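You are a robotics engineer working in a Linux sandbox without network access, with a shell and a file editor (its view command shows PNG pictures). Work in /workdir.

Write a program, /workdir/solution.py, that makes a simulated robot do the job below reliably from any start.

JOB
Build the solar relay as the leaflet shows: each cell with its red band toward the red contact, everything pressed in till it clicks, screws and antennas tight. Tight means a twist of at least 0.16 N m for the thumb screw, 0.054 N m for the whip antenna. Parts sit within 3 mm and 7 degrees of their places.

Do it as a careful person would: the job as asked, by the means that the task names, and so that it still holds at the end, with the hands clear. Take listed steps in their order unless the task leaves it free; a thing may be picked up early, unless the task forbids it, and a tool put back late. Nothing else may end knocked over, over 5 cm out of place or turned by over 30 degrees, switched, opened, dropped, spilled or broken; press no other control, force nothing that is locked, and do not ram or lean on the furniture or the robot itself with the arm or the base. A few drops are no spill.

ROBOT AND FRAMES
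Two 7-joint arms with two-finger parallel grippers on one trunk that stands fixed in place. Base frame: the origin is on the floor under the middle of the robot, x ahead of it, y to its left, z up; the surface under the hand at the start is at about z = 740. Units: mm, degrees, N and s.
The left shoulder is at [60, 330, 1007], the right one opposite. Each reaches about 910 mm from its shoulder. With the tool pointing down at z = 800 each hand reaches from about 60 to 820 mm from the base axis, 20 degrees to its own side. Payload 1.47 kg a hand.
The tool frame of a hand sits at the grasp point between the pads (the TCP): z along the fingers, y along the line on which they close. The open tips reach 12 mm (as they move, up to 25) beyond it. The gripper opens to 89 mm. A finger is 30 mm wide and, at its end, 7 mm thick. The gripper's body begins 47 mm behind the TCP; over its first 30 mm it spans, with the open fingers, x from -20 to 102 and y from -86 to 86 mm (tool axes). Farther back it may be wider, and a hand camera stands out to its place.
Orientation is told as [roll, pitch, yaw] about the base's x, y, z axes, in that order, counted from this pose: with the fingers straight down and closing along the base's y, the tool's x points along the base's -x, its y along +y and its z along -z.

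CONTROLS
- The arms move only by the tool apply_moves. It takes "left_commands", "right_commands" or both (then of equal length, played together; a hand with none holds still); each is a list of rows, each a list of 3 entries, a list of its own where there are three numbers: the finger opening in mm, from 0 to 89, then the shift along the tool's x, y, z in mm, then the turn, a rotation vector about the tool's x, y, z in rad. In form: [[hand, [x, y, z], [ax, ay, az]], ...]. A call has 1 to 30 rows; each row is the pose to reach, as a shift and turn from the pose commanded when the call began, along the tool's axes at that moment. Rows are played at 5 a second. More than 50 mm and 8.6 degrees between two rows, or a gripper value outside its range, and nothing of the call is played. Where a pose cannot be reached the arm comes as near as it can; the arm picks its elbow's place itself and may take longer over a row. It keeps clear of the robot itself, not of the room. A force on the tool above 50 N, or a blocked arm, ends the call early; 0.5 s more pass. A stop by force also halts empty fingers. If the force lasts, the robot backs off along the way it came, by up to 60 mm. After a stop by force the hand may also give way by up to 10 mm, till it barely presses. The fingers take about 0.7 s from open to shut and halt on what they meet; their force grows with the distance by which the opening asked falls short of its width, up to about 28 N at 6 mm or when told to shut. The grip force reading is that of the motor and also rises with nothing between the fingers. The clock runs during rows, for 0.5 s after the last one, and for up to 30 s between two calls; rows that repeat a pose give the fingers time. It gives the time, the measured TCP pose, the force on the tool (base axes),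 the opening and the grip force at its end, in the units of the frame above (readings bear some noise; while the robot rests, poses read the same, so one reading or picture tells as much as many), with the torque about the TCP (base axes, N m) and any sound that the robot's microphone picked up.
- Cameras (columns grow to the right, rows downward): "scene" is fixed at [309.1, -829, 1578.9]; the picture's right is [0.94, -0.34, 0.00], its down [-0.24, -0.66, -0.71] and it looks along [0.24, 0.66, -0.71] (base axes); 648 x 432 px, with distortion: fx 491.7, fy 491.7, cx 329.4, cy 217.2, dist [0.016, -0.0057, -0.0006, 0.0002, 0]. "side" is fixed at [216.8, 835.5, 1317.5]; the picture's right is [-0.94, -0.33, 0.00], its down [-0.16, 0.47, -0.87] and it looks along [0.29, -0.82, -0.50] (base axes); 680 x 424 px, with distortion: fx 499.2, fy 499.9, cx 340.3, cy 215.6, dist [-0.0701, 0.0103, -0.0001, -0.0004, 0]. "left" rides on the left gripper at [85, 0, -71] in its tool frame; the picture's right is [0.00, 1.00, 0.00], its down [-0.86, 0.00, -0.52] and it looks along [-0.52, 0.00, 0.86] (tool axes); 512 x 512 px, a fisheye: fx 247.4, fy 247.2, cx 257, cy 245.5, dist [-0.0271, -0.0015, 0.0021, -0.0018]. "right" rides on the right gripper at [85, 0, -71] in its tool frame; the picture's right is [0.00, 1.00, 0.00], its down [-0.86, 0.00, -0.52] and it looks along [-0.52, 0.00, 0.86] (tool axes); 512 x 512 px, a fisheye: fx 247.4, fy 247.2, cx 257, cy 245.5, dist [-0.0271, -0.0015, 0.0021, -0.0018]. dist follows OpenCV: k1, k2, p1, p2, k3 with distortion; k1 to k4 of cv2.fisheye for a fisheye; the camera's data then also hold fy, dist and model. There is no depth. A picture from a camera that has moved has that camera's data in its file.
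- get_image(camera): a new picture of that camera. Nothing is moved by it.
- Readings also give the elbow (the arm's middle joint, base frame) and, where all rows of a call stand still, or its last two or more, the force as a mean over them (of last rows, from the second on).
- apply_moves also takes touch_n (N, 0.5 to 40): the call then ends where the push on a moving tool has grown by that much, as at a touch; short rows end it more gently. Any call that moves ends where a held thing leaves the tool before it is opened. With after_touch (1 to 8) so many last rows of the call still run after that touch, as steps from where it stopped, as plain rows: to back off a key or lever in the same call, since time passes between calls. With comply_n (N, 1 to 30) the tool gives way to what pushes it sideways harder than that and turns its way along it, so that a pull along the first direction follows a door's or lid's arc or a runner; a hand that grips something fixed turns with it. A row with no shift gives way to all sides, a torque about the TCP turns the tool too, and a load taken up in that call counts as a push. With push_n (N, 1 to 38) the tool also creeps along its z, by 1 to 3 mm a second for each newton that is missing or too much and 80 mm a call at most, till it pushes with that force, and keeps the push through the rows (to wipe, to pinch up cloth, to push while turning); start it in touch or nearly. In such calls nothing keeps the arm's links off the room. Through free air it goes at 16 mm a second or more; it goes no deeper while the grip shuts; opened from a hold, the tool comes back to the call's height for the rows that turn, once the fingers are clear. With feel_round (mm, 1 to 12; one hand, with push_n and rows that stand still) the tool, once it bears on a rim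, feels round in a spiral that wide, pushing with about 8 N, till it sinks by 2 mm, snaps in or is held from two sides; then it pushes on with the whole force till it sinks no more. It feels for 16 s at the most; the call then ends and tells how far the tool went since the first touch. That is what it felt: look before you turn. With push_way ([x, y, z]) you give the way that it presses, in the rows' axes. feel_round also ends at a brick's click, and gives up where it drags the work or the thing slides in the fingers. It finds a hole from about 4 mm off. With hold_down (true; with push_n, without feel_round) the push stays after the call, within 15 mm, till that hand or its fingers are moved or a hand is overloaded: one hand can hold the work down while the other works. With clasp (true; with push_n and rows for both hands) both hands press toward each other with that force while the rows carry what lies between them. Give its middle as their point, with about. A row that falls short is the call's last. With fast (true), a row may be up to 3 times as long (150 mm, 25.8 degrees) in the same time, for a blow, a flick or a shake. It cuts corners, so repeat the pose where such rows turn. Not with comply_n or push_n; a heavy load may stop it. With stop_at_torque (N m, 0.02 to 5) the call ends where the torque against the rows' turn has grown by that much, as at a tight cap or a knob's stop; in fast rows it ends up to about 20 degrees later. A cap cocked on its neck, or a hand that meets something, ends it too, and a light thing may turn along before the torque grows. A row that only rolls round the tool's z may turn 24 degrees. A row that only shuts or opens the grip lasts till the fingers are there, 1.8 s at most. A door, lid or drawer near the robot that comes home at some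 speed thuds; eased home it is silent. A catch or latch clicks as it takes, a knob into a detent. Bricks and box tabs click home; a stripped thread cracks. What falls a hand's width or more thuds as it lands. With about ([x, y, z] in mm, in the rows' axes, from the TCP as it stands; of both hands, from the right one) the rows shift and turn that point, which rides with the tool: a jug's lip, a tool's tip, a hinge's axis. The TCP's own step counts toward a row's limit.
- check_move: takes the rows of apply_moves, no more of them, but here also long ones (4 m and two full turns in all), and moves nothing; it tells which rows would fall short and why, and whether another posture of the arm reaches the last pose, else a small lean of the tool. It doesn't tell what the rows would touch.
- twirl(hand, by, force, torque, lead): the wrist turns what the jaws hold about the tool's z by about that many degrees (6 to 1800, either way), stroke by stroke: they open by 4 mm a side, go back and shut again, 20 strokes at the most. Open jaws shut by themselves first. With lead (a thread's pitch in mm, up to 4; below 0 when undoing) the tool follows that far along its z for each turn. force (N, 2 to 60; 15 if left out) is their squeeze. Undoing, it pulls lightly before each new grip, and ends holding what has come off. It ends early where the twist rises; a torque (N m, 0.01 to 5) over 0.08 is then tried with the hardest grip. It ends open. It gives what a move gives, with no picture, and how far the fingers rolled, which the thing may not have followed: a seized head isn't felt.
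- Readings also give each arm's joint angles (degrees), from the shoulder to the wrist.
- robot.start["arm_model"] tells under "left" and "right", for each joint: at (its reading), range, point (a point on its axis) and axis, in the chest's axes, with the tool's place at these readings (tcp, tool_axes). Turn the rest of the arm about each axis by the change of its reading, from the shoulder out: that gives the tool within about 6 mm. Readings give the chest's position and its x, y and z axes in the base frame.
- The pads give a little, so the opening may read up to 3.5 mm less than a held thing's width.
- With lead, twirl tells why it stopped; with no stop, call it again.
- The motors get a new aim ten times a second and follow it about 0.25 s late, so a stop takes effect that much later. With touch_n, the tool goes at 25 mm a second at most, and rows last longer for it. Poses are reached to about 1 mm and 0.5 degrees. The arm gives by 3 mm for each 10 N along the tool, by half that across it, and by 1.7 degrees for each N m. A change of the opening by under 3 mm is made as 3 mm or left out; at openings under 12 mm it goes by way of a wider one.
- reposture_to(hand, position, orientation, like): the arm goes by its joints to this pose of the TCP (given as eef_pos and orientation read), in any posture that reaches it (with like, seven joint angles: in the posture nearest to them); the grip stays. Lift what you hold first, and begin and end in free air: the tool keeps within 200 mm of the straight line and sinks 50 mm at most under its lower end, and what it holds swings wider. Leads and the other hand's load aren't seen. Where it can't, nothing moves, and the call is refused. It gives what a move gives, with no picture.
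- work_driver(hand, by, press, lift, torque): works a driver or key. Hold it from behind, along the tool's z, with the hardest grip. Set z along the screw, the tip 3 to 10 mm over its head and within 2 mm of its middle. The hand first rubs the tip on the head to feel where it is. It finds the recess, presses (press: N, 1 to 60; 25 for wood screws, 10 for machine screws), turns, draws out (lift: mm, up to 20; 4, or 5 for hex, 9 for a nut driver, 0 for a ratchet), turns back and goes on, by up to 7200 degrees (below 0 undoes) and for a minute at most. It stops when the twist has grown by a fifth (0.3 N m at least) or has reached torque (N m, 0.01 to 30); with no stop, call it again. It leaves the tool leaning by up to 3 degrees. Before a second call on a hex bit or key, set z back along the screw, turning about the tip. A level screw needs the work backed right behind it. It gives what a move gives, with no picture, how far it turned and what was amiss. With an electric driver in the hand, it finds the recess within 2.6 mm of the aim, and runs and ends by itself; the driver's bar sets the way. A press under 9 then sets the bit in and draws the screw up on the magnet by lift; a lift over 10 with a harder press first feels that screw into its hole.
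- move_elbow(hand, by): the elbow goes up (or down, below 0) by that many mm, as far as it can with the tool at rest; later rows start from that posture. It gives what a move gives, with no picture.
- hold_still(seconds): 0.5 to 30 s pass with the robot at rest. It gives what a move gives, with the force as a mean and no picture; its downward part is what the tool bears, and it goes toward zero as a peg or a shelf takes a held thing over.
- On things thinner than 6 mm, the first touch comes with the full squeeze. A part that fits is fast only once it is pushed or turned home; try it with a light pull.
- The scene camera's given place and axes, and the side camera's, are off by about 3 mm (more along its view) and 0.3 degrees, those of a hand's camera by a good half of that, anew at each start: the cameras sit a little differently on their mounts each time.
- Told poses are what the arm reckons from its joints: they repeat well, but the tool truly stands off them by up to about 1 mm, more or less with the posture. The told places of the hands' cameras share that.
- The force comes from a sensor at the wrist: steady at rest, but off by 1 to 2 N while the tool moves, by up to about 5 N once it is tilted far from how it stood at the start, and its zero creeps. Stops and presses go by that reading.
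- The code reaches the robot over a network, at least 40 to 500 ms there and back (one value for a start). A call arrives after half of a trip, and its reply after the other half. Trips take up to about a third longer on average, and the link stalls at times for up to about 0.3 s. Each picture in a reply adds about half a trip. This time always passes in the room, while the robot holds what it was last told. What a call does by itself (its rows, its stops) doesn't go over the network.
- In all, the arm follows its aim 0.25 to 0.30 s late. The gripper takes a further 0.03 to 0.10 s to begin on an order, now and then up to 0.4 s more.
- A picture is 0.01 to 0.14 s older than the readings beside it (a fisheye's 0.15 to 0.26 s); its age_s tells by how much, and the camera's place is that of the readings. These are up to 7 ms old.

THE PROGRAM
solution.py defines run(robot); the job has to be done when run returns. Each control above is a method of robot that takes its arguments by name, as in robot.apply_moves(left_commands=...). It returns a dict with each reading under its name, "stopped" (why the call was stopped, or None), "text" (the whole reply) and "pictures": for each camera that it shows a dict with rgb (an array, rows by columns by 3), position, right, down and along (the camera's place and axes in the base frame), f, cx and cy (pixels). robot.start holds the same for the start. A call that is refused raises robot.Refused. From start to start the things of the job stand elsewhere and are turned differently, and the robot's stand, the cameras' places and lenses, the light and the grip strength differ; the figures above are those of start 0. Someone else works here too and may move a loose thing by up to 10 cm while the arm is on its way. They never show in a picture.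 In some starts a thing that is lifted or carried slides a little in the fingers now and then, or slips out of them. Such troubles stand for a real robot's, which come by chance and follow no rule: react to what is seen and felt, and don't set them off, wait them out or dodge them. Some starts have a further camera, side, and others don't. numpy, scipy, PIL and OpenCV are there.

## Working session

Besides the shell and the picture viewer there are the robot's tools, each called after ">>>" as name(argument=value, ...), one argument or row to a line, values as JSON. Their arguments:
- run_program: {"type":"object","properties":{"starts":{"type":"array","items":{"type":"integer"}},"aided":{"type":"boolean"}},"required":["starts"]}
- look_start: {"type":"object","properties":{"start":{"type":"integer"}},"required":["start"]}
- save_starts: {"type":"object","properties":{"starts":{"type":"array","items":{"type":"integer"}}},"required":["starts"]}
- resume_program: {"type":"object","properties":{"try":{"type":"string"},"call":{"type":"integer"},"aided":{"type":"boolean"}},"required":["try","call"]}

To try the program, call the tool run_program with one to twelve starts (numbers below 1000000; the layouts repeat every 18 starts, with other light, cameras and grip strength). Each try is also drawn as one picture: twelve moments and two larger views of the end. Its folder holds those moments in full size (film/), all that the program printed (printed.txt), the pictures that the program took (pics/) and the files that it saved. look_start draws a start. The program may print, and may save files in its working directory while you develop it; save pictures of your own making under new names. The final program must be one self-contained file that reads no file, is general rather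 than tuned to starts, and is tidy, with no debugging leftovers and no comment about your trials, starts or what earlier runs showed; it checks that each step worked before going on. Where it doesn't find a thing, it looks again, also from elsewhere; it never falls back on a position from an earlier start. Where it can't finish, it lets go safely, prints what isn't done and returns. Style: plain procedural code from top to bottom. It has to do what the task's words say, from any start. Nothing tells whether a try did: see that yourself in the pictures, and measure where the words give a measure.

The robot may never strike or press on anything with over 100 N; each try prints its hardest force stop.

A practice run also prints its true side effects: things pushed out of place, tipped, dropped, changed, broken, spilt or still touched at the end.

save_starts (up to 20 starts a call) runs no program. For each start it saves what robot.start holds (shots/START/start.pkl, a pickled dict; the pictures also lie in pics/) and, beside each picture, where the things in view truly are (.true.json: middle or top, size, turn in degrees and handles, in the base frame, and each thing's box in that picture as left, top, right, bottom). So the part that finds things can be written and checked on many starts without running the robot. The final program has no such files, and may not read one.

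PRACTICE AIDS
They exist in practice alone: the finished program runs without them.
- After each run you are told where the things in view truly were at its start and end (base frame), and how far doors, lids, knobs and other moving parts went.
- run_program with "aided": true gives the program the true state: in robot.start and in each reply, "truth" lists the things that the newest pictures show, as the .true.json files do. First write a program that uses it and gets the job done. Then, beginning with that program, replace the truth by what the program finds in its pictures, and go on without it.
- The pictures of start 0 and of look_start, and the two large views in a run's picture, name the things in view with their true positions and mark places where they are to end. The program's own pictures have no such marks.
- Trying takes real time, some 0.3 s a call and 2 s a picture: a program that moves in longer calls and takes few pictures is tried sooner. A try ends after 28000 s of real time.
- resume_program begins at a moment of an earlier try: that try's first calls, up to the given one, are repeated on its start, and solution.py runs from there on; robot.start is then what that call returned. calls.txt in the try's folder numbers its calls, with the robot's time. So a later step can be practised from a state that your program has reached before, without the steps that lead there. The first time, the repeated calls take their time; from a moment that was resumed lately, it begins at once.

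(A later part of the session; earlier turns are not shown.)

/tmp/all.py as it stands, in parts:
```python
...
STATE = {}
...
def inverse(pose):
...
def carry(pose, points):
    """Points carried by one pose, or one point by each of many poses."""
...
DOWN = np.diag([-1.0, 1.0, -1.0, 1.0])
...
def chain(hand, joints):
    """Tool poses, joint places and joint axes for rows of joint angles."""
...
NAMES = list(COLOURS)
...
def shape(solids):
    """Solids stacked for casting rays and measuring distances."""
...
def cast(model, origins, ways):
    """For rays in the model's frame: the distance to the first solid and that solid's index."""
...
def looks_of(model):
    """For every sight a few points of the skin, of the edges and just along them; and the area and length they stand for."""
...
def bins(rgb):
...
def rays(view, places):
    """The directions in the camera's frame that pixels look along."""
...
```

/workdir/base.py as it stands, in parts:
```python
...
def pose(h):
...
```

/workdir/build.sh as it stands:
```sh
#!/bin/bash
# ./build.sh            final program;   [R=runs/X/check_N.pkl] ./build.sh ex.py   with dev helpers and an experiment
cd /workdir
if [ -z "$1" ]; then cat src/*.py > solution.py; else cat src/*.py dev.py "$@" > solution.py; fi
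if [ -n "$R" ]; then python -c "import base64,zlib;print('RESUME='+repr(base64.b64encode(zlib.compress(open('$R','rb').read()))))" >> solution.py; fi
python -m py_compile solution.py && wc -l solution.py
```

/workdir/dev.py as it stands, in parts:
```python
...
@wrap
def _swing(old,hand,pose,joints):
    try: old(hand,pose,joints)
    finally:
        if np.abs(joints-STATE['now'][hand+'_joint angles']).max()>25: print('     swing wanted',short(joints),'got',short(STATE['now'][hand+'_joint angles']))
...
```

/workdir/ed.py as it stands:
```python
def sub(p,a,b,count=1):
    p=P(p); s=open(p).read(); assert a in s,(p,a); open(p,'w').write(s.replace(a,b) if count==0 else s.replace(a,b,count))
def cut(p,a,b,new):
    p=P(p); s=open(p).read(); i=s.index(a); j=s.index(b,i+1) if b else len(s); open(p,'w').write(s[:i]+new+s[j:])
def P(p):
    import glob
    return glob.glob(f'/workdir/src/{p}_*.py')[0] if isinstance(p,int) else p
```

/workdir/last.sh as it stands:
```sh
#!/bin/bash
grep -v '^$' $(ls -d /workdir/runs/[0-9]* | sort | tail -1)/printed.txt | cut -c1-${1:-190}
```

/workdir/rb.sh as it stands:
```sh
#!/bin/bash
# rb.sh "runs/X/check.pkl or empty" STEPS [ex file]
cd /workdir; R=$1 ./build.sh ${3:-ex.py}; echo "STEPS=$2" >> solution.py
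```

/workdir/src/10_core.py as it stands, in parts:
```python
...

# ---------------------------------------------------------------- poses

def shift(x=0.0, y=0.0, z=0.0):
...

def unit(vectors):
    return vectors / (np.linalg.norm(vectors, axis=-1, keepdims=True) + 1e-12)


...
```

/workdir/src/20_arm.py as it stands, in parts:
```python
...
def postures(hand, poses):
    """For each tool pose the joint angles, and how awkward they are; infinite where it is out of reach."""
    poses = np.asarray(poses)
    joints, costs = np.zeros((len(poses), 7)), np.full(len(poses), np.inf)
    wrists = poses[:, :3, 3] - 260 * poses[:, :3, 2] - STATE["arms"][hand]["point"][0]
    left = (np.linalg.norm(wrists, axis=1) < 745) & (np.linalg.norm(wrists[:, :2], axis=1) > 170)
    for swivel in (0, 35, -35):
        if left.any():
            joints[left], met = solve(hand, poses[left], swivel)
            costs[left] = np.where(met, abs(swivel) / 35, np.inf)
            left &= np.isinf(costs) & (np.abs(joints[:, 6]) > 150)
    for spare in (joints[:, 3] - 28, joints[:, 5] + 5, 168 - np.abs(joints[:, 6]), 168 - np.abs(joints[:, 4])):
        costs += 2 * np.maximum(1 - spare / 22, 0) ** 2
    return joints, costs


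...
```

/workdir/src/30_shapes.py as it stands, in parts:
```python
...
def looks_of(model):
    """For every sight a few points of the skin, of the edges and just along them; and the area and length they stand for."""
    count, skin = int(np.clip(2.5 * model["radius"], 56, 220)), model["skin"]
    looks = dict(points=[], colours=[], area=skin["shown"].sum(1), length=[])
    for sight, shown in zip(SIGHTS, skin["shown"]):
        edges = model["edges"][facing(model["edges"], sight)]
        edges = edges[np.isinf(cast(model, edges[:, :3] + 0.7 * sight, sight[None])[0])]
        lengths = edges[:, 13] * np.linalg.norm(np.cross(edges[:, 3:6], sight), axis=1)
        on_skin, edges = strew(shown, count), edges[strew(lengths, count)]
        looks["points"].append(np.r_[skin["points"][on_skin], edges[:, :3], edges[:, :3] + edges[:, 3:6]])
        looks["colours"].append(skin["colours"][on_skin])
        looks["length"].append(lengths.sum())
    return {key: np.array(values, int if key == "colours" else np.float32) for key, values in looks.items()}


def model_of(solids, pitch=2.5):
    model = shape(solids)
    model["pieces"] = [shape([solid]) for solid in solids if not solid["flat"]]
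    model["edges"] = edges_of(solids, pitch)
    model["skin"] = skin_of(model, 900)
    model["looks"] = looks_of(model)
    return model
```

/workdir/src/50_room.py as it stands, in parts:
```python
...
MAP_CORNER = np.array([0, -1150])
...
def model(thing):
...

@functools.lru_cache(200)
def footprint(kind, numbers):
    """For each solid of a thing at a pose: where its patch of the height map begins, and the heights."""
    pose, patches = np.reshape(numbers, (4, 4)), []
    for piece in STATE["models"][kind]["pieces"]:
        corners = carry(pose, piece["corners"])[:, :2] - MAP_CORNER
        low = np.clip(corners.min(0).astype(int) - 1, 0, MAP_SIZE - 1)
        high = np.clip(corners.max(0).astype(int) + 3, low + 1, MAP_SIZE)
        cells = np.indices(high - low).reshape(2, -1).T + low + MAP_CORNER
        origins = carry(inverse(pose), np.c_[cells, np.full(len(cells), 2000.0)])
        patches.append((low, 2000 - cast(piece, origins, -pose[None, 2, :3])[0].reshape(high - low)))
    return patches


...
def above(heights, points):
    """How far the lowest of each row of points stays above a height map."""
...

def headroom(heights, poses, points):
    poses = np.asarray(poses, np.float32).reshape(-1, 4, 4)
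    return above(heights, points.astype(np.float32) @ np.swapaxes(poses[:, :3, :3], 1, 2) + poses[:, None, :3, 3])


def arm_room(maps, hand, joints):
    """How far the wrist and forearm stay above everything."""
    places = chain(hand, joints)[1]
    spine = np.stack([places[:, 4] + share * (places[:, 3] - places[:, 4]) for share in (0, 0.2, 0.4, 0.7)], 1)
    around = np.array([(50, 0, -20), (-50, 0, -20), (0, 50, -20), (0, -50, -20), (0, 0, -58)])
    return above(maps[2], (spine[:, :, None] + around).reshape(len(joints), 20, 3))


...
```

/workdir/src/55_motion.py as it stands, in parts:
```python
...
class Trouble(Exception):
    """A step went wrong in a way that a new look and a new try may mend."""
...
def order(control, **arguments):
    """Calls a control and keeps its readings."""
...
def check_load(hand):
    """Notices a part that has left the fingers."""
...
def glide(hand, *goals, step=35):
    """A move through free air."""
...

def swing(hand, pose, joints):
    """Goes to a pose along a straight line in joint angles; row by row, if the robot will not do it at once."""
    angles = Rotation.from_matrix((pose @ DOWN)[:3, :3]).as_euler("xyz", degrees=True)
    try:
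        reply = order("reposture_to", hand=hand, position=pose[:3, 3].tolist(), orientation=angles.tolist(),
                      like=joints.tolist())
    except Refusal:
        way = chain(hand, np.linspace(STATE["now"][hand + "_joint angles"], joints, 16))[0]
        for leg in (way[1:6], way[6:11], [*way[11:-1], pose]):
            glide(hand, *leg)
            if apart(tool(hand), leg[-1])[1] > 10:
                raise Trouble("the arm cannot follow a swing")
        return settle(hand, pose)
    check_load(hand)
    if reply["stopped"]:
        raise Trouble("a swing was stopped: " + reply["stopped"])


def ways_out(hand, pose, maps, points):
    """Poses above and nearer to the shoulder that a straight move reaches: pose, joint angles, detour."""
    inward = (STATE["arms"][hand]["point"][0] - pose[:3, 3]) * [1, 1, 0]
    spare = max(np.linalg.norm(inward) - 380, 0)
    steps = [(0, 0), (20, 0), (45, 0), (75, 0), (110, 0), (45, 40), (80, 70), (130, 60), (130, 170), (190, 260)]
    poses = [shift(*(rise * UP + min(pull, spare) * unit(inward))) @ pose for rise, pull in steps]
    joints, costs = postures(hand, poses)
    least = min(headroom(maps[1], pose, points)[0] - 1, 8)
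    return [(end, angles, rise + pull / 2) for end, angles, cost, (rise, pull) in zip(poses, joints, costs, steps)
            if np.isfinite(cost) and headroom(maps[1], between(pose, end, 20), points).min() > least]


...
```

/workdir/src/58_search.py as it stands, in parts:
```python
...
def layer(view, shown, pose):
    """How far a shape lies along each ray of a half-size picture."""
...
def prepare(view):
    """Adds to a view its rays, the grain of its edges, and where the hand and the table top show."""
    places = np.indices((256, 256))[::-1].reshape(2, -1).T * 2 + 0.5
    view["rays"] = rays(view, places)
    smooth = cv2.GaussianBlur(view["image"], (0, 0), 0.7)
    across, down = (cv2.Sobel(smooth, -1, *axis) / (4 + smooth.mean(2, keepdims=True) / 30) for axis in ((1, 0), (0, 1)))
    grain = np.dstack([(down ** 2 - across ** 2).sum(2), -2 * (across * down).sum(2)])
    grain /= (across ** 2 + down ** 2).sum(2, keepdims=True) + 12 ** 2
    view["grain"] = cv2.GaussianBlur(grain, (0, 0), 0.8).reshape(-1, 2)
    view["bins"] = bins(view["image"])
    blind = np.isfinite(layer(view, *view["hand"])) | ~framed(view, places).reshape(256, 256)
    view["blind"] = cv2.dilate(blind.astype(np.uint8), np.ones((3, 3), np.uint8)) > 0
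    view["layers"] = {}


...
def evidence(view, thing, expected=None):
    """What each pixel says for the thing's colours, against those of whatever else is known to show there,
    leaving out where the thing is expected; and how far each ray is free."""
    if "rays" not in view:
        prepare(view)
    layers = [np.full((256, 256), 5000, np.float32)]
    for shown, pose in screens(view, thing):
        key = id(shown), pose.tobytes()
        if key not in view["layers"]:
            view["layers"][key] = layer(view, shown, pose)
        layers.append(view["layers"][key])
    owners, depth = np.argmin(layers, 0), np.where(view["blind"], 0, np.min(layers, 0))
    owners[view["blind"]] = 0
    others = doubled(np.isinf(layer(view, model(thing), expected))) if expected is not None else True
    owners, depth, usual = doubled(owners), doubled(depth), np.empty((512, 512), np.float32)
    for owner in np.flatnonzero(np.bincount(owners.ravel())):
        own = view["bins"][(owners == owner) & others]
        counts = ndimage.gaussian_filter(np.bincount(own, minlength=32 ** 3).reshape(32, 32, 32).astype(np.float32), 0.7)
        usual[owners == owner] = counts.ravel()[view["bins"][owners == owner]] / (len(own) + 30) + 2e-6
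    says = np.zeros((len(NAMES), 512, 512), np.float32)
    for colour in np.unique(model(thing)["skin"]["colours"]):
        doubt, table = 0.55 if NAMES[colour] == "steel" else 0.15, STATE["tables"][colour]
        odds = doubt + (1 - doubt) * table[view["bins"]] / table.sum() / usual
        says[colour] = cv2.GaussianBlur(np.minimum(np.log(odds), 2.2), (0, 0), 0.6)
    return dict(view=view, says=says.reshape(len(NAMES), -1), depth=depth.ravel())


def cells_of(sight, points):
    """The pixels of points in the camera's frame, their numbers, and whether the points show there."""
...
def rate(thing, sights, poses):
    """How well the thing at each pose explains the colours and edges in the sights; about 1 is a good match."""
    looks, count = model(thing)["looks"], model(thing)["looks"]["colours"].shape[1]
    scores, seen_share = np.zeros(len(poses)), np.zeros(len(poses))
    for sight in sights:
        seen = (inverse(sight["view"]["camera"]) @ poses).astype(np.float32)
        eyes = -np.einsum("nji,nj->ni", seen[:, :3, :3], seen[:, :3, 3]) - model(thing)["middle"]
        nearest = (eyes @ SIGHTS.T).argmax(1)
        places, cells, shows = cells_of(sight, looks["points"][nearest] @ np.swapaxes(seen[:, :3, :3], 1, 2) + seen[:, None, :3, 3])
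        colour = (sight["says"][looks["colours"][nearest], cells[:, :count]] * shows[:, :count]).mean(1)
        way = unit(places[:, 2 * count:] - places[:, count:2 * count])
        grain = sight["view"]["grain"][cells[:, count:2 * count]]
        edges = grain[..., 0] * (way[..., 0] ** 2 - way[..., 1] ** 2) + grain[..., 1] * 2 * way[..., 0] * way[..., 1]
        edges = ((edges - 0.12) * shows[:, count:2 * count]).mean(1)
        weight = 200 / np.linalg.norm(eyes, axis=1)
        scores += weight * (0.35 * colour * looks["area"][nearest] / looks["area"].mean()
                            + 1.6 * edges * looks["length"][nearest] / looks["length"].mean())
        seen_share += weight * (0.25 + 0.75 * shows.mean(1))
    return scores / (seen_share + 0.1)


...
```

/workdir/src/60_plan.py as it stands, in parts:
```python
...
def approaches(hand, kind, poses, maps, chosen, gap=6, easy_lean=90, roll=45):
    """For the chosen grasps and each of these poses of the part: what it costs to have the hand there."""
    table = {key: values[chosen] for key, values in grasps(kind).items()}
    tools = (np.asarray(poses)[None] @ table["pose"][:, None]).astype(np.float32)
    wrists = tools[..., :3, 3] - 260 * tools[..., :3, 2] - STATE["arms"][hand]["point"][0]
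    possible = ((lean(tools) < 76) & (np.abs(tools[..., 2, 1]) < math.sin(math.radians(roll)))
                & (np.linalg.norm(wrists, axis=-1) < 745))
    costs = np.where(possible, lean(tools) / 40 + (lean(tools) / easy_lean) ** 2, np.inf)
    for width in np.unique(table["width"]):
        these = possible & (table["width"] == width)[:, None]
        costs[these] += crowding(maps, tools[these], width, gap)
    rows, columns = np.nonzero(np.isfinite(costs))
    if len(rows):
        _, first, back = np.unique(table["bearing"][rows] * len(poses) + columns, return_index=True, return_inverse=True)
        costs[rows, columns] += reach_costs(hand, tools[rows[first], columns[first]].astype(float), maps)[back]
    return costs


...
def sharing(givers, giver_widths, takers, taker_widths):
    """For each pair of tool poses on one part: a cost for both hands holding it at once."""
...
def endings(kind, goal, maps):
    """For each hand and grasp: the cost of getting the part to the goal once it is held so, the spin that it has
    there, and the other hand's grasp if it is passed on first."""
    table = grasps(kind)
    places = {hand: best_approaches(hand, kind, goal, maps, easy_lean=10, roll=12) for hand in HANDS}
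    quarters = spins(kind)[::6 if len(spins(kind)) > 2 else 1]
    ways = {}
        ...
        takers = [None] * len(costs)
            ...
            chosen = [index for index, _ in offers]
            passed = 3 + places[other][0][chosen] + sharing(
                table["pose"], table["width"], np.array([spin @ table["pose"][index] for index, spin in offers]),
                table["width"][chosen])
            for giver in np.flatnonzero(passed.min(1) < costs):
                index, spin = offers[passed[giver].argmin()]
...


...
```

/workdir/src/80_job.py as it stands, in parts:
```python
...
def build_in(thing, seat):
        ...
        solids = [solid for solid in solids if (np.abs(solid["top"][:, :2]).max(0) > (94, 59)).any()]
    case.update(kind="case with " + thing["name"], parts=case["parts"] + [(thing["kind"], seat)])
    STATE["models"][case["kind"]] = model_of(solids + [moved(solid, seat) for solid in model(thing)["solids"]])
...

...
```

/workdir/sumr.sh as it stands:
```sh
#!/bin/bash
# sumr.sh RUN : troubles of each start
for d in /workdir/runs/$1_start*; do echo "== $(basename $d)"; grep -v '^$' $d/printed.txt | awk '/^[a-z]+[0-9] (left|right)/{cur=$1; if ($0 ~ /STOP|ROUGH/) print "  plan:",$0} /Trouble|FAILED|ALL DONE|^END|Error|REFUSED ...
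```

>>> resume_program(
  try="022_start3",
  call=97,
  aided=true,
)

```text
start 3: the program ran to its end; ended at 320 s after 56 calls; force stops 0; side effects: none; picture: runs/025_start3/film.png
truly, at the start (base frame, mm): relay case middle [448.0, -171.0, 758.0], turned 84.0 degrees; drying capsule middle [653.0, -59.0, 755.0], turned -178.0 degrees; drying capsule middle [436.0, 120.0, 755.0], turned 21.0 degrees; relay lid middle [546.0, -462.0, 765.0], turned -101.0 degrees; radio module middle [704.0, -25.0, 749.0], turned 41.0 degrees; position module middle [371.0, 57.0, 749.0], turned 86.0 degrees; charger module middle [667.0, -134.0, 750.0], turned 59.0 degrees; sensor module middle [862.0, 117.0, 750.0], turned -52.0 degrees; lithium cell middle [599.0, 261.0, 749.0], turned -98.0 degrees; lithium cell middle [683.0, 330.0, 749.0], turned -114.0 degrees; fuse middle [434.0, -10.0, 743.0], turned -180.0 degrees; cell keeper middle [720.0, 210.0, 746.0], turned 129.0 degrees; cell keeper middle [730.0, 24.0, 746.0], turned 4.0 degrees; thumb screw middle [609.0, -112.0, 751.0], turned -111.0 degrees; thumb screw middle [572.0, -179.0, 751.0], turned -20.0 degrees; vent cap middle [728.0, -529.0, 749.0], turned 51.0 degrees
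truly, at the end (base frame, mm): relay case middle [446.0, -172.0, 758.0], turned 84.0 degrees; drying capsule middle [653.0, -59.0, 755.0], turned -178.0 degrees; drying capsule middle [436.0, 120.0, 755.0], turned 21.0 degrees; relay lid middle [546.0, -462.0, 765.0], turned -101.0 degrees; radio module middle [423.0, -147.0, 758.0], turned 84.0 degrees; position module middle [427.0, -103.0, 758.0], turned 84.0 degrees; charger module middle [475.0, -153.0, 758.0], turned 84.0 degrees; sensor module middle [479.0, -109.0, 758.0], turned 83.0 degrees; lithium cell middle [599.0, 261.0, 749.0], turned -98.0 degrees; lithium cell middle [683.0, 330.0, 749.0], turned -114.0 degrees; fuse middle [434.0, -10.0, 743.0], turned -180.0 degrees; cell keeper middle [720.0, 210.0, 746.0], turned 129.0 degrees; cell keeper middle [730.0, 24.0, 746.0], turned 4.0 degrees; thumb screw middle [609.0, -112.0, 751.0], turned -111.0 degrees; thumb screw middle [572.0, -179.0, 751.0], turned -20.0 degrees; vent cap middle [728.0, -529.0, 749.0], turned 51.0 degrees
```

```bash
cd /workdir && ./last.sh | cut -c1-230
```

```text
sensor0 left cost 3.1 lean 49 w 30 at [862.9 117.5 749.8] ROUGH t 206.6 call 97 cpu 14
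   search #29 sensor0 1.95 [-1.1 0.4 0.8 0.1 0.1 0.3] up [0 0 1] ERR [-0.2 0.9 0.6] 0 tilt 0
   shut [0.6 -0.1 0] F [0.2 -0.1 -0.1] open 28.3 t 241.8
     REFUSED reposture_to was refused: it found no way there; nothing moved [-8.6 -7.3 0 152.2 56.5 62.2 -132.7] from [23.5 56.8 -3.4 65.7 -59.3 39.2 100.4]
     swing wanted [-8.6 -7.3 0 152.2 56.5 62.2 -132.7] got [-68.2 -13.6 58.3 151.1 63.5 71.7 -137.3]
   touch [-0.2 -0.1 4.7] F [-0.2 0.4 0.1] open 28.3 t 259.1
   search #31 sensor0 1.83 [375.2 218.4 749.8] up [0 0 1] ERR [0.2 0.4 -0.2] 0 tilt 0
sensor0 left cost 0.5 lean 0 w 14 at [375.2 218.4 749.8]  t 267.8 call 124 cpu 17
   search #33 sensor0 1.90 [-0.3 0.3 0.1 0 -0.1 -0.1] up [0 0 1] ERR [-0.1 0.7 -0.1] 0 tilt 0
   shut [-0.2 -0.3 -0.2] F [0.5 0 1.4] open 14.1 t 287.9
   hold #34 [0 0 -0.5 0 0 0] ERR [0.1 -0.3 0.6] 0 tilt 1
   case #34 [-0.1 -0.3 0.4 0 -0.2 0] ERR [0.6 0.3 0.2] 0 tilt 0
   hold #35 [0 0 0 0 0 0] ERR [0.2 -0.3 0.6] 0 tilt 0
   case #35 [0.1 -0.1 0.5 -0.4 -0.1 0] ERR [0.5 0.3 0.8] 0 tilt 0
   over lean 0 [0.1 0 9.8] F [0 -0.3 -0.4] open 14.1 t 300.5
   touch [0.2 0.4 7] F [-0.1 -0.2 -0.4] open 14.1 t 302.1
   press 12  [-0.4 0.6 4.5] F [2.7 -1.6 9.2] open 14.1 t 304.3
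     >> apply_moves heard: snap
   press 20  [-0.3 0.8 -0.4] F [0.6 -1.2 20] open 14.1 t 306.5
   press 1  [0.1 0.4 -0.5] F [-0.8 0.6 2.6] open 14.1 t 308.7
   seen #36 ERR [0.5 0.6 1.4] 1 tilt 0
ALL DONE
END t 319.4 cpu 21.911498576
```

```bash
cd /workdir && python - <<'E'
from ed import *
sub(20,'''    for spare in (joints[:, 3] - 28, joints[:, 5] + 5, 168''','''    for spare in (joints[:, 3] - 28, 155 - joints[:, 3], joints[:, 5] + 5, 168''')
E
./rb.sh "" "[]"; df -h /workdir | tail -1; du -sh runs
```

```text
2230 solution.py
/dev/vda        252G  3.6G   78G   5% /
2.0G	runs
```

>>> run_program(
  starts=[5,6,7,8,10,11,12,13],
  aided=true,
)

```text
start 5: the simulator could not run this start; take another

start 6: the program ran to its end; ended at 1915 s after 628 calls; force stops 0; side effects: none; picture: runs/026_start6/film.png
truly, at the start (base frame, mm): relay case middle [608.0, -204.0, 758.0], turned -88.0 degrees; drying capsule middle [451.0, 300.0, 755.0], turned -11.0 degrees; drying capsule middle [468.0, -180.0, 755.0], turned 155.0 degrees; relay lid middle [515.0, -457.0, 765.0], turned -79.0 degrees; radio module middle [753.0, -16.0, 749.0], turned 112.0 degrees; position module middle [510.0, 27.0, 755.0], turned -177.0 degrees; charger module middle [639.0, 233.0, 750.0], turned -119.0 degrees; sensor module middle [617.0, -23.0, 756.0], turned 46.0 degrees; lithium cell middle [494.0, -95.0, 749.0], turned 162.0 degrees; lithium cell middle [417.0, -245.0, 749.0], turned -69.0 degrees; fuse middle [386.0, -142.0, 743.0], turned -179.0 degrees; cell keeper middle [414.0, 157.0, 746.0], turned -28.0 degrees; cell keeper middle [407.0, -30.0, 746.0], turned -150.0 degrees; thumb screw middle [736.0, -225.0, 751.0], turned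 -168.0 degrees; thumb screw middle [720.0, -152.0, 751.0], turned -169.0 degrees; vent cap middle [848.0, -476.0, 749.0], turned 146.0 degrees
truly, at the end (base frame, mm): relay case middle [600.0, -206.0, 758.0], turned -87.0 degrees; drying capsule middle [556.0, -197.0, 759.0], turned -73.0 degrees; drying capsule middle [643.0, -192.0, 759.0], turned -40.0 degrees; relay lid middle [600.0, -206.0, 785.0], turned -87.0 degrees; radio module middle [627.0, -226.0, 758.0], turned -87.0 degrees; position module middle [629.0, -270.0, 758.0], turned -87.0 degrees; charger module middle [575.0, -229.0, 758.0], turned -87.0 degrees; sensor module middle [577.0, -273.0, 758.0], turned -87.0 degrees; lithium cell middle [599.0, -176.0, 757.0], turned -87.0 degrees; lithium cell middle [597.0, -138.0, 757.0], turned -87.0 degrees; fuse middle [550.0, -159.0, 762.0], turned -87.0 degrees; cell keeper middle [620.0, -156.0, 773.0], turned -87.0 degrees; cell keeper middle [576.0, -158.0, 773.0], turned 93.0 degrees; thumb screw middle [585.0, -310.0, 779.0], turned -113.0 degrees; thumb screw middle [575.0, -104.0, 779.0], turned -101.0 degrees; vent cap middle [645.0, -204.0, 800.0], turned 151.0 degrees

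start 7: the simulator could not run this start; take another

start 8: the simulator could not run this start; take another

start 10: the simulator could not run this start; take another

start 11: the simulator could not run this start; take another

start 12: the program ran to its end; ended at 1796 s after 699 calls; force stops 0; side effects: none; picture: runs/026_start12/film.png
truly, at the start (base frame, mm): relay case middle [558.0, -170.0, 758.0], turned -173.0 degrees; drying capsule middle [720.0, -99.0, 755.0], turned -139.0 degrees; drying capsule middle [725.0, -250.0, 755.0], turned 104.0 degrees; relay lid middle [543.0, -396.0, 765.0], turned 92.0 degrees; radio module middle [373.0, 87.0, 749.0], turned 39.0 degrees; position module middle [793.0, 350.0, 749.0], turned 78.0 degrees; charger module middle [673.0, 216.0, 750.0], turned 4.0 degrees; sensor module middle [731.0, 279.0, 750.0], turned 94.0 degrees; lithium cell middle [536.0, 118.0, 755.0], turned 176.0 degrees; lithium cell middle [540.0, 328.0, 749.0], turned 158.0 degrees; fuse middle [490.0, 300.0, 743.0], turned -57.0 degrees; cell keeper middle [352.0, -18.0, 746.0], turned 39.0 degrees; cell keeper middle [438.0, 257.0, 746.0], turned 94.0 degrees; thumb screw middle [730.0, -12.0, 751.0], turned 75.0 degrees; thumb screw middle [559.0, -574.0, 751.0], turned 9.0 degrees; vent cap middle [760.0, -365.0, 749.0], turned -35.0 degrees
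truly, at the end (base frame, mm): relay case middle [549.0, -171.0, 758.0], turned -174.0 degrees; drying capsule middle [556.0, -126.0, 759.0], turned 140.0 degrees; drying capsule middle [564.0, -214.0, 759.0], turned 171.0 degrees; relay lid middle [549.0, -171.0, 785.0], turned -174.0 degrees; radio module middle [530.0, -199.0, 758.0], turned -175.0 degrees; position module middle [486.0, -204.0, 758.0], turned -174.0 degrees; charger module middle [524.0, -147.0, 758.0], turned -174.0 degrees; sensor module middle [481.0, -152.0, 758.0], turned -174.0 degrees; lithium cell middle [579.0, -168.0, 757.0], turned -174.0 degrees; lithium cell middle [617.0, -164.0, 757.0], turned -174.0 degrees; fuse middle [593.0, -119.0, 762.0], turned 6.0 degrees; cell keeper middle [595.0, -144.0, 773.0], turned 5.0 degrees; cell keeper middle [600.0, -188.0, 773.0], turned 6.0 degrees; thumb screw middle [444.0, -161.0, 779.0], turned 150.0 degrees; thumb screw middle [649.0, -141.0, 779.0], turned 61.0 degrees; vent cap middle [553.0, -216.0, 800.0], turned 153.0 degrees

start 13: the simulator could not run this start; take another
```

```bash
cd /workdir; ./sumr.sh 026
```

```text
== 026_start10
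  rolled 
== 026_start11
  rolled 
== 026_start12
  plan: position0 left cost 6.8 lean 30 w 17 at [793 349.6 749.3] STOP t 91.6 call 52 cpu 137
  [position0] Trouble: the fingers missed the position
  plan: position0 left cost 7.5 lean 10 w 17 at [792.2 349.7 749.3] STOP t 125.6 call 67 cpu 141
  plan: fuse0 left cost 13.3 lean 0 w 19 at [490.3 300.3 743] STOP t 313.8 call 161 cpu 170
  [cell1] Trouble: the cell1 slipped out of the fingers
  [screw0] Trouble: the arm falls short of its goal
  [screw0] Trouble: the screw0 does not get tight
  [screw0]      REFUSED reposture_to was refused: it found no way there; nothing moved [13.1 19.9 0 122.1 87.3 66.4 -139.1] from [30 62.9 3.4 56.7 36.
  [antenna1] ALL DONE
  [antenna1] END t 1796.2 cpu 330.339357901
  rolled  0.0 1080.0 1080.0 1.0 1080.0 1080.0 11.0 1031.0 1040.0 21.0
== 026_start13
  rolled 
== 026_start5
  rolled 
== 026_start6
  plan: charger0 left cost 3.6 lean 0 w 16 at [637.6 232.4 749.8] STOP t 178.8 call 81 cpu 135
  [capsule1] Trouble: the capsule1 is not where it was
  plan: screw1 right cost 8.0 lean 10 w 23 at [734.5 -224.8 751.4] STOP t 1211.7 call 437 cpu 268
  plan: vent0 right cost 6.6 lean 30 w 18 at [847.8 -475.6 749] STOP t 1543.5 call 523 cpu 281
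  [vent0] Trouble: the vent0 slipped out of the fingers
  [antenna1] ALL DONE
  [antenna1] END t 1914.5 cpu 304.014249552
  rolled  1070.0 1007.0 80.0 1090.0 1029.0 1074.0 1093.0
== 026_start7
  rolled 
== 026_start8
  rolled 
```

```bash
cd /workdir && free -m; nproc; for s in 5 7 8 10 11 13; do echo "-- $s: $(ls runs/026_start$s | wc -l) files; $(ls runs/026_start$s | head -5 | tr '\n' ' ')"; tail -2 runs/026_start$s/calls.txt 2>/dev/null; done; dmesg 2>/dev/null | tail -5; ps aux --sort=-rss | head -5 | cut -c1-150
```

```text
               total        used        free      shared  buff/cache   available
Mem:            3984         344        3424          13         439        3639
Swap:              0           0           0
2
-- 5: 15 files; pics printed.txt solution.py view001.pkl view002.pkl 
-- 7: 15 files; pics printed.txt solution.py view001.pkl view002.pkl 
-- 8: 15 files; pics printed.txt solution.py view001.pkl view002.pkl 
-- 10: 15 files; pics printed.txt solution.py view001.pkl view002.pkl 
-- 11: 15 files; pics printed.txt solution.py view001.pkl view002.pkl 
-- 13: 15 files; pics printed.txt solution.py view001.pkl view002.pkl 
USER       PID %CPU %MEM    VSZ   RSS TTY      STAT START   TIME COMMAND
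root         1  0.4  0.3  66080 13828 ?        S<Ll 11:56   1:39 /process_api --firecracker-init --addr 0.0.0.0:2024 --max-ws-buffer-size 32768 --bloc
agent    22613  0.0  0.1   7112  4236 ?        R    18:41   0:00 ps aux --sort=-rss
agent      445  0.0  0.0   6020  3532 ?        Ss   11:56   0:00 bash /dev/fd/3
```

```bash
cd /workdir && grep -v '^$' runs/026_start12/printed.txt | awk '/^position0/{p=1} /^charger0/{p=0} p' | head -24 | cut -c1-200; echo; grep -v '^$' runs/026_start12/printed.txt | awk '/^screw0/{p=1} /^screw1/{p=0} p' | cut -c1-220
```

```text
position0 left cost 6.8 lean 30 w 17 at [793 349.6 749.3] STOP t 91.6 call 52 cpu 137
   search #19 position0 0.96 [-0.8 0.1 0.1 0 0.2 0.3] up [0 0 1] ERR [-0.8 -0.3 0.4] 0 tilt 0
   shut [-0.7 -0.5 29.7] F [0 -0.1 0.3] open 28.9 t 124.0
Trouble: the fingers missed the position
position0 left cost 7.5 lean 10 w 17 at [792.2 349.7 749.3] STOP t 125.6 call 67 cpu 141
   search #21 position0 1.17 [-0.4 0.5 -0.7 0 -0.2 -1.9] up [0 0 1] ERR [-1.2 0.2 -0.4] 2 tilt 0
   shut [0.4 -0.2 0] F [0 -0.1 -0.1] open 17.2 t 143.5
   hold #22 [-0.2 0 -1.1 0 0 0] ERR [0.3 1 0.4] 1 tilt 0
   touch [0.5 -0.4 4.9] F [-0.2 -0.1 0.2] open 17.2 t 154.6
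position0 left cost 0.5 lean 0 w 17 at [465 -20 749.3]  t 157.5 call 86 cpu 143
   search #24 position0 1.54 [0.2 -0.1 0.9 0.1 0 0.9] up [0 0 1] ERR [0.2 0.9 1.2] 0 tilt 0
   shut [0.4 -0.3 0.1] F [-0.2 0.2 -0.3] open 17.2 t 171.3
   hold #25 [0 0 -1.1 0 0 0] ERR [-0.3 -1.2 1] 0 tilt 0
   case #25 [0.4 -0.2 -0.2 -0.3 -0.2 -0.1] ERR [-0.6 -0.2 -0.3] 0 tilt 0
   hold #26 [0 0 1 0 0 0] ERR [0.1 -1.4 0] 1 tilt 0
   case #26 [0 0.1 0.6 0.4 -0.1 0.1] ERR [-0.6 -0.1 0.3] 1 tilt 0
   over lean 0 [0.5 -0.2 10.2] F [0.2 0.4 -0.3] open 17.2 t 185.2
   touch [-0.1 -0.1 7] F [0 -0.9 0.6] open 17.2 t 187.1
   press 11  [-0.1 -0.2 5.1] F [0.2 -1 11.1] open 16.8 t 189.4
   press 19  [-0.5 0.2 3.7] F [0.5 -0.4 18.7] open 16.8 t 191.8
     >> apply_moves heard: snap
   press 26  [-0.5 0.1 -0.7] F [4.2 -4.7 23.4] open 16.8 t 194.1
   press 1  [0.4 -0.8 -0.7] F [-4.4 5.8 7.5] open 16.8 t 196.4
   press 1  [0.4 -0.8 -0.7] F [-0.8 0.6 3.6] open 16.8 t 198.8

screw0 right cost 5.6 lean 0 w 5 at [557.6 -572.9 751.4] PASS t 820.5 call 405 cpu 268
   search #88 screw0 1.42 [0.7 -1.8 -0.3 0 0 -1.2] up [0 1 0] ERR [-0.7 -0.7 0.1] 0 tilt 90
   shut [-0.6 -0.5 -0.7] F [0.1 -0.5 0] open 4.7 t 843.1
   pass #90 [0.7 0.4 -0.3 0 0 0] ERR [0 -0.6 -0.3] 40 tilt 40
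   shut [-0.4 0.4 -0.2] F [0.8 0.1 0.2] open 22.6 t 863.7
   hold #91 [0.2 0 -1.2 0 0 0] ERR [0.9 -0.5 -0.4] 4 tilt 0
   case #91 [-0.3 0.1 -0.9 0 0 0.2] ERR [0.6 0 0] 0 tilt 0
   hold #92 [0 0 -0.2 0 0 0] ERR [0.6 0.1 -0.5] 3 tilt 0
   case #92 [0.2 0 -0.2 0.1 -0.1 0] ERR [0.5 0.1 -0.2] 0 tilt 0
   over lean 10 [-0.6 -0.2 37.6] F [0.2 -0.3 0.2] open 22.6 t 883.0
   touch [0.4 -0.2 4.2] F [0.2 0.3 0.5] open 22.6 t 887.8
   press 4 comply_n [0.3 -0.2 4.2] F [0.8 -0.4 3.6] open 22.6 t 890.1
   case #93 [0.3 0.1 0.4 0 -0.2 -0.1] ERR [0.2 0 0.3] 0 tilt 0
     >> apply_moves left hand out of reach, approached as far as the arm can: row 2 (row 2: the arm is stretched; short by 8.0 mm and 8.0 degrees)
     >> apply_moves left hand out of reach, approached as far as the arm can: row 1 (row 1: the arm is stretched; short by 14.0 mm and 4.0 degrees)
     >> apply_moves left hand out of reach, approached as far as the arm can: row 1 (row 1: the arm is stretched; short by 13.0 mm and 3.0 degrees)
     >> apply_moves left hand out of reach, approached as far as the arm can: row 1 (row 1: the arm is stretched; short by 13.0 mm and 3.0 degrees)
Trouble: the arm falls short of its goal
     >> apply_moves left hand out of reach, approached as far as the arm can: row 3 (row 3: the arm is stretched; short by 7.0 mm and 0.0 degrees)
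screw0 right cost 0.5 lean 0 w 23 at [650.1 -139.6 783]  t 903.3 call 449 cpu 274
   search #95 screw0 0.90 [-1.6 6.5 0.7 17.2 5.7 -3.2] up [-0.2 0.2 1] ERR [-1.5 6.9 -0.4] 18 tilt 0
screw0 right cost 0.7 lean 18 w 23 at [648.5 -133.1 783.6]  t 917.3 call 456 cpu 277
   search #97 screw0 0.89 [-2.5 -2.5 -2.7 -3.5 0.9 7.8] up [-0.3 0 1] ERR [-4 4.4 -3] 17 tilt 0
   shut [-0.5 0.4 0.7] F [-1.4 0.9 2.2] open 24.6 t 935.1
   hold #98 [0 0 -0.1 0 0 0] ERR [-6 2.9 -3.8] 4 tilt 19
   case #98 [-0.3 -0.7 -0.4 -0.1 0.1 -0.5] ERR [1.2 -0.3 -0.2] 0 tilt 0
   hold #99 [-0.1 0 0.4 0 8.5 0] ERR [-6.3 3.7 -4.5] 9 tilt 18
   case #99 [0 -0.2 0.3 -0.2 0.1 0.1] ERR [1.2 -0.1 0.1] 1 tilt 0
   over lean 8 [-0.4 0.4 38.9] F [0.5 0 -0.4] open 24.2 t 947.1
   touch [0.8 -0.7 9.7] F [0.5 -0.4 0.4] open 24.2 t 951.4
   press 4 comply_n [1.1 -1.1 3.6] F [0.9 -0.7 1.4] open 24.2 t 953.6
   case #100 [1.1 0 -0.4 0 -0.1 -0.1] ERR [0.2 -0.2 -0.3] 1 tilt 0
     >> twirl fingers rolled: 0.0 strokes: 0 stopped: the jaws are shut, and hold nothing
   twirled [-6.9 -0.9 2.5] F [-0.3 0.3 0.6] open 0.0 t 964.7
Trouble: the screw0 does not get tight
   search #102 screw0 1.26 [733.1 -145.6 765.4] up [0 0 -1] ERR [0.1 -0.6 -0.6] 90 tilt 180
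screw0 left cost 6.6 lean 40 w 5 at [733.1 -145.6 766] PASS t 973.1 call 487 cpu 291
   search #104 screw0 1.11 [0.5 -1 -1.4 0 0.2 -3.8] up [0 0 -1] ERR [0.6 -1.6 -1.4] 90 tilt 180
   shut [-0.2 0.7 0.4] F [0.1 -0.1 0.3] open 4.7 t 1006.9
     REFUSED reposture_to was refused: it found no way there; nothing moved [13.1 19.9 0 122.1 87.3 66.4 -139.1] from [30 62.9 3.4 56.7 36.3 31.2 119.7]
     swing wanted [13.1 19.9 0 122.1 87.3 66.4 -139.1] got [-54.7 64.5 79.2 128.3 20.1 21 -103.3]
   pass #106 [0.4 -0.9 -0.9 0 0 0] ERR [0.4 0.4 -0.9] 98 tilt 70
   shut [-0.4 -0.1 0.2] F [0.6 -0.2 -0.1] open 22.6 t 1038.6
   hold #107 [0 0 -2.1 0 0 0] ERR [0.4 -0.1 2.3] 7 tilt 1
   case #107 [-0.8 0.3 -0.3 0 0 0.3] ERR [1 -0.5 -0.5] 0 tilt 0
   hold #108 [0 0 0.1 0 0 0] ERR [1.2 0 1.5] 7 tilt 0
   case #108 [0 -0.1 0.2 0.1 0.1 -0.1] ERR [0.9 -0.4 -0.3] 0 tilt 0
   over lean 0 [0.2 0.8 39.3] F [1.9 2 0.7] open 22.6 t 1058.2
   touch [0.6 -0.6 5.6] F [-0.5 0 -0.2] open 22.6 t 1063.0
   press 4 comply_n [0.5 -0.6 5.6] F [-0.1 -0.1 3.1] open 22.6 t 1065.2
   case #109 [0.2 -0.1 0.3 0 0 -0.5] ERR [0.7 0.7 0] 1 tilt 0
     >> twirl fingers rolled: 1080.0 strokes: 7
   twirled [-0.2 0.1 3.8] F [-0.6 -0.5 -0.5] open 34.3 t 1136.2
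     >> twirl fingers rolled: 1080.0 strokes: 7
   twirled [-0.2 0.3 2.3] F [-0.3 -0.2 -0.4] open 34.3 t 1205.0
     >> twirl fingers rolled: 1.0 strokes: 2 stopped: the twist at the wrist rose to the torque asked for
   twirled [-0.2 0.7 2.5] F [-0.2 0 -0.9] open 33.9 t 1224.6
   seen #110 ERR [-0.1 -1.4 1.3] 4 tilt 0
```

```bash
cd /workdir && export OMP_NUM_THREADS=1 && python - <<'E'
from ed import *
sub(10,'''# ---------------------------------------------------------------- poses
''','''def in_batches(function, rows, size):
    """The function's results for many rows, worked out a few at a time to spare memory."""
    return np.concatenate([function(rows[k:k + size]) for k in range(0, max(len(rows), 1), size)])


# ---------------------------------------------------------------- poses
''')
sub(50,'''        cells = np.indices(high - low).reshape(2, -1).T + low + MAP_CORNER
        origins = carry(inverse(pose), np.c_[cells, np.full(len(cells), 2000.0)])
        patches.append((low, 2000 - cast(piece, origins, -pose[None, 2, :3])[0].reshape(high - low)))
''','''        tops = in_batches(functools.partial(tops_of, piece, pose), np.indices(high - low).reshape(2, -1).T + low, 50000)
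        patches.append((low, tops.reshape(high - low)))
''')
sub(50,'''@functools.lru_cache(200)
def footprint''','''def tops_of(piece, pose, cells):
    origins = carry(inverse(pose), np.c_[cells + MAP_CORNER, np.full(len(cells), 2000.0)])
    return 2000 - cast(piece, origins, -pose[None, 2, :3])[0]


@functools.lru_cache(200)
def footprint''')
cut(50,'def headroom','def arm_room','''def headroom(heights, poses, points):
    """For each pose: how far the points that it carries stay above a height map."""
    poses, points = np.asarray(poses, np.float32).reshape(-1, 4, 4), points.astype(np.float32)
    return in_batches(lambda some: above(heights, carried(some, points)), poses, 200000 // len(points))


''')
sub(10,'''def unit(vectors)''','''def carried(poses, points):
    """A row of points carried by each of many poses."""
    return points @ np.swapaxes(poses[:, :3, :3], 1, 2) + poses[:, None, :3, 3]


def unit(vectors)''')
sub(58,'''    says = np.zeros((len(NAMES), 512, 512), np.float32)
    for colour in np.unique(model(thing)["skin"]["colours"]):
''','''    says = []
    for colour in model(thing)["palette"]:
''')
sub(58,'''        says[colour] = cv2.GaussianBlur(np.minimum(np.log(odds), 2.2), (0, 0), 0.6)
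    return dict(view=view, says=says.reshape(len(NAMES), -1), depth=depth.ravel())''','''        says.append(cv2.GaussianBlur(np.minimum(np.log(odds), 2.2), (0, 0), 0.6).ravel())
    return dict(view=view, says=np.array(says, np.float16), depth=depth.ravel())''')
sub(30,'''        looks["colours"].append(skin["colours"][on_skin])''','''        looks["colours"].append(np.searchsorted(model["palette"], skin["colours"][on_skin]))''')
sub(30,'''    model["looks"] = looks_of(model)''','''    model["palette"] = np.unique(model["skin"]["colours"])
    model["looks"] = looks_of(model)''')
sub(30,'np.array(values, int if key == "colours" else np.float32)','np.array(values, np.int8 if key == "colours" else np.float32)')
sub(58,'''    looks, count = model(thing)["looks"], model(thing)["looks"]["colours"].shape[1]
''','''    if len(poses) > 300:
        return in_batches(functools.partial(rate, thing, sights), poses, 300)
    looks, count = model(thing)["looks"], model(thing)["looks"]["colours"].shape[1]
''')
sub(58,'''cells_of(sight, looks["points"][nearest] @ np.swapaxes(seen[:, :3, :3], 1, 2) + seen[:, None, :3, 3])''','''cells_of(sight, carried(seen, looks["points"][nearest]))''')
sub(58,'''cells[:, :count]] * shows[:, :count]).mean(1)''','''cells[:, :count]] * shows[:, :count].astype(np.float32)).mean(1)''')
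sub(58,'''view["layers"][key] = layer(view, shown, pose)''','''view["layers"][key] = layer(view, shown, pose).astype(np.float16)''')
sub(58,'''    view["bins"] = bins(view["image"])''','''    view["bins"] = bins(view["image"]).astype(np.int16)''')
sub(58,'''view["rays"] = rays(view, places)''','''view["rays"] = rays(view, places).astype(np.float32)''')
sub(60,'''            passed = 3 + places[other][0][chosen] + sharing(
                table["pose"], table["width"], np.array([spin @ table["pose"][index] for index, spin in offers]),
                table["width"][chosen])
''','''            second = np.array([spin @ table["pose"][index] for index, spin in offers]), table["width"][chosen]
            passed = 3 + places[other][0][chosen] + in_batches(
                lambda some: sharing(table["pose"][some], table["width"][some], *second), np.arange(len(costs)), 200)
''')
sub(60,'''tools = (np.asarray(poses)[None] @ table["pose"][:, None]).astype(np.float32)''','''tools = np.asarray(poses, np.float32)[None] @ table["pose"][:, None].astype(np.float32)''')
sub(80,'''    case.update(kind="case with "''','''    del STATE["models"][case["kind"]]
    case.update(kind="case with "''') if 0 else None
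E
python t12.py
```

```text
models peak 158 now 156 traced peak 67 cur 64
views peak 224 now 224 traced peak 122 cur 112
unseen peak 273 now 249 traced peak 165 cur 120
furniture peak 376 now 318 traced peak 278 cur 164
case peak 376 now 371 traced peak 259 cur 171
tray peak 376 now 371 traced peak 218 cur 172
lid peak 376 now 371 traced peak 227 cur 175
cell peak 376 now 371 traced peak 245 cur 182
cell peak 376 now 371 traced peak 247 cur 183
capsule peak 376 now 371 traced peak 248 cur 197
capsule peak 376 now 371 traced peak 250 cur 198
plan radio peak 376 now 373 traced peak 234 cur 199
plan fuse peak 376 now 373 traced peak 240 cur 200
plan cell peak 376 now 373 traced peak 237 cur 200
plan cell peak 376 now 373 traced peak 237 cur 200
plan capsule peak 376 now 373 traced peak 246 cur 200
plan capsule peak 376 now 373 traced peak 246 cur 200
plan screw peak 376 now 373 traced peak 251 cur 200
plan screw peak 376 now 373 traced peak 251 cur 200
plan vent peak 376 now 373 traced peak 239 cur 201
```

```bash
cd /workdir && export OMP_NUM_THREADS=1 && python - <<'E'
from ed import *
cut(55,'def swing(','def ways_out','''def swing(hand, pose, joints, halvings=3):
    """Goes to a pose along a straight line in joint angles; in stages, if the robot will not do it at once."""
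    angles = Rotation.from_matrix((pose @ DOWN)[:3, :3]).as_euler("xyz", degrees=True)
    try:
        reply = order("reposture_to", hand=hand, position=pose[:3, 3].tolist(), orientation=angles.tolist(),
                      like=joints.tolist())
    except Refusal:
        if not halvings:
            return glide(hand, pose)
        halfway = (STATE["now"][hand + "_joint angles"] + joints) / 2
        swing(hand, chain(hand, halfway[None])[0][0], halfway, halvings - 1)
        return swing(hand, pose, joints, halvings - 1)
    check_load(hand)
    if reply["stopped"]:
        raise Trouble("a swing was stopped: " + reply["stopped"])


''')
sub('dev.py','''def _swing(old,hand,pose,joints):
    try: old(hand,pose,joints)''','''def _swing(old,hand,pose,joints,*a):
    try: old(hand,pose,joints,*a)''')
E
./rb.sh $(ls runs/022_start3/check_*_step3.pkl) "[3]";  grep -v '^$' runs/026_start6/printed.txt | awk '/^antenna0/{p=1} p' | cut -c1-200;  grep -v '^$' runs/026_start6/printed.txt | grep -B12 -A6 'vent0 slipped'| cut -c1-200
```

```text
2248 solution.py
antenna0 right cost 0.3 lean 0 w 9.5 at [688 -482.9 792.5]  t 1654.6 call 572 cpu 291
   search #119 antenna0 0.72 [0.6 0.4 -0.8 0.2 -0.7 -6.5] up [0 0 1] 
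   shut [0.2 0.5 0] F [0.4 -0.1 0.3] open 9.7 t 1681.0
   hold #120 [0 0 -0.6 0 0 0] 
   case #120 [-0.5 0.6 2 0.1 0.2 -0.2] ERR [1.5 0.4 1.8] 1 tilt 0
   hold #121 [0 0 -0.2 0 0 0] 
   case #121 [-0.1 0.1 0 0.1 0.2 0] ERR [1.7 0.4 1.7] 1 tilt 0
   over lean 1 [-0.2 0 9] F [0.4 -0.2 0] open 9.7 t 1699.8
   touch [-0.5 0.1 2.8] F [-1.2 0.1 -0.5] open 9.7 t 1702.1
   press 4 comply_n [0 0 -0.1] F [-1.6 -0.2 4.5] open 9.7 t 1704.7
   case #122 [-1 -0.8 0.1 0 0.3 0.3] ERR [0.8 0.4 1.9] 1 tilt 0
     >> twirl fingers rolled: 1074.0 strokes: 8 stopped: the twist at the wrist rose to the torque asked for
   twirled [-1.8 1.6 -2.3] F [-0.1 0 0.2] open 15.3 t 1779.6
   seen #123 
antenna1 right cost 0.3 lean 0 w 9.5 at [687.2 -524.5 792.5]  t 1781.8 call 601 cpu 299
   search #125 antenna1 0.59 [0.3 0.7 0.1 -0.3 -0.3 -4.1] up [0 0 1] 
   shut [0.8 0 0] F [0.2 0.1 0.3] open 9.7 t 1806.5
   hold #126 [0 0 0.1 0 0 0] 
   case #126 [0.6 -0.4 -0.5 0.1 -0.2 0.3] ERR [0.5 -0.2 1.4] 1 tilt 0
   hold #127 [0 0 0 0 0 0] 
   case #127 [0.3 0.5 -0.1 0.2 -0.1 -0.1] ERR [0.9 -0.4 1.2] 1 tilt 0
   over lean 1 [0.2 -0.4 9] F [0.2 0 -0.2] open 9.7 t 1824.4
   touch [-0.4 -0.4 0.5] F [-1 -1 -0.1] open 9.7 t 1826.7
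   press 4 comply_n [-0.3 0 -0.4] F [-0.7 -0.1 3.5] open 9.7 t 1829.3
   case #128 [0 -1.6 0 -0.1 -0.2 -0.4] ERR [0.4 -0.5 1.2] 1 tilt 0
     >> twirl fingers rolled: 1093.0 strokes: 8 stopped: the twist at the wrist rose to the torque asked for
   twirled [-1.2 -0.9 -4.2] F [0.2 0.4 0.5] open 15.3 t 1903.4
   seen #129 
ALL DONE
END t 1914.5 cpu 304.014249552
   over lean 20 [0.3 -0.1 14.1] F [0.4 -0.1 -1.8] open 56.0 t 1529.7
   touch [0.2 0.4 8.7] F [-0.2 0 0.1] open 56.0 t 1531.7
   press 10  [-0.6 1.1 3.6] F [4.3 -5.1 8.8] open 56.0 t 1534.4
     >> apply_moves heard: snap
   press 18  [0 0.8 1.7] F [-4.2 4.1 18.8] open 56.0 t 1537.0
   press 1  [0.1 0.8 1.8] F [3.4 -2.5 1.5] open 56.0 t 1539.5
   seen #107 
vent0 right cost 6.6 lean 30 w 18 at [847.8 -475.6 749] STOP t 1543.5 call 523 cpu 281
   search #109 vent0 1.49 [0 -0.6 -0.1 -0.1 0 -0.2] up [0 0 1] ERR [-0.3 -0.2 -0.1] 6 tilt 0
   shut [0 0.5 0.4] F [0 -0.3 -0.2] open 18.8 t 1571.4
   hold #110 [-6.7 0 11.7 0 0 0] ERR [1 -0.3 11.7] 2 tilt 0
     >> apply_moves stopped in row 1 (right hand): the held thing left the tool
Trouble: the vent0 slipped out of the fingers
   search #112 vent0 1.54 [389.9 55.8 749.8] up [0 0 1] ERR [-0.1 -0.2 0.8] 0 tilt 0
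vent0 right cost 1.5 lean 0 w 18 at [389.9 55.8 749]  t 1599.3 call 547 cpu 284
   search #114 vent0 1.49 [0 0.2 0.2 0.1 0 4] up [0 0 1] ERR [0 -0.1 0.2] 4 tilt 0
   shut [0.2 0.3 0] F [0.3 0.1 0] open 18.3 t 1625.2
   hold #115 [0 0 -0.8 0 0 0] ERR [-0.1 0.3 0.4] 4 tilt 1
   case #115 [1.1 -0.1 -0.6 0.2 -0.1 0.3] ERR [0.8 0.4 -0.1] 1 tilt 0
```

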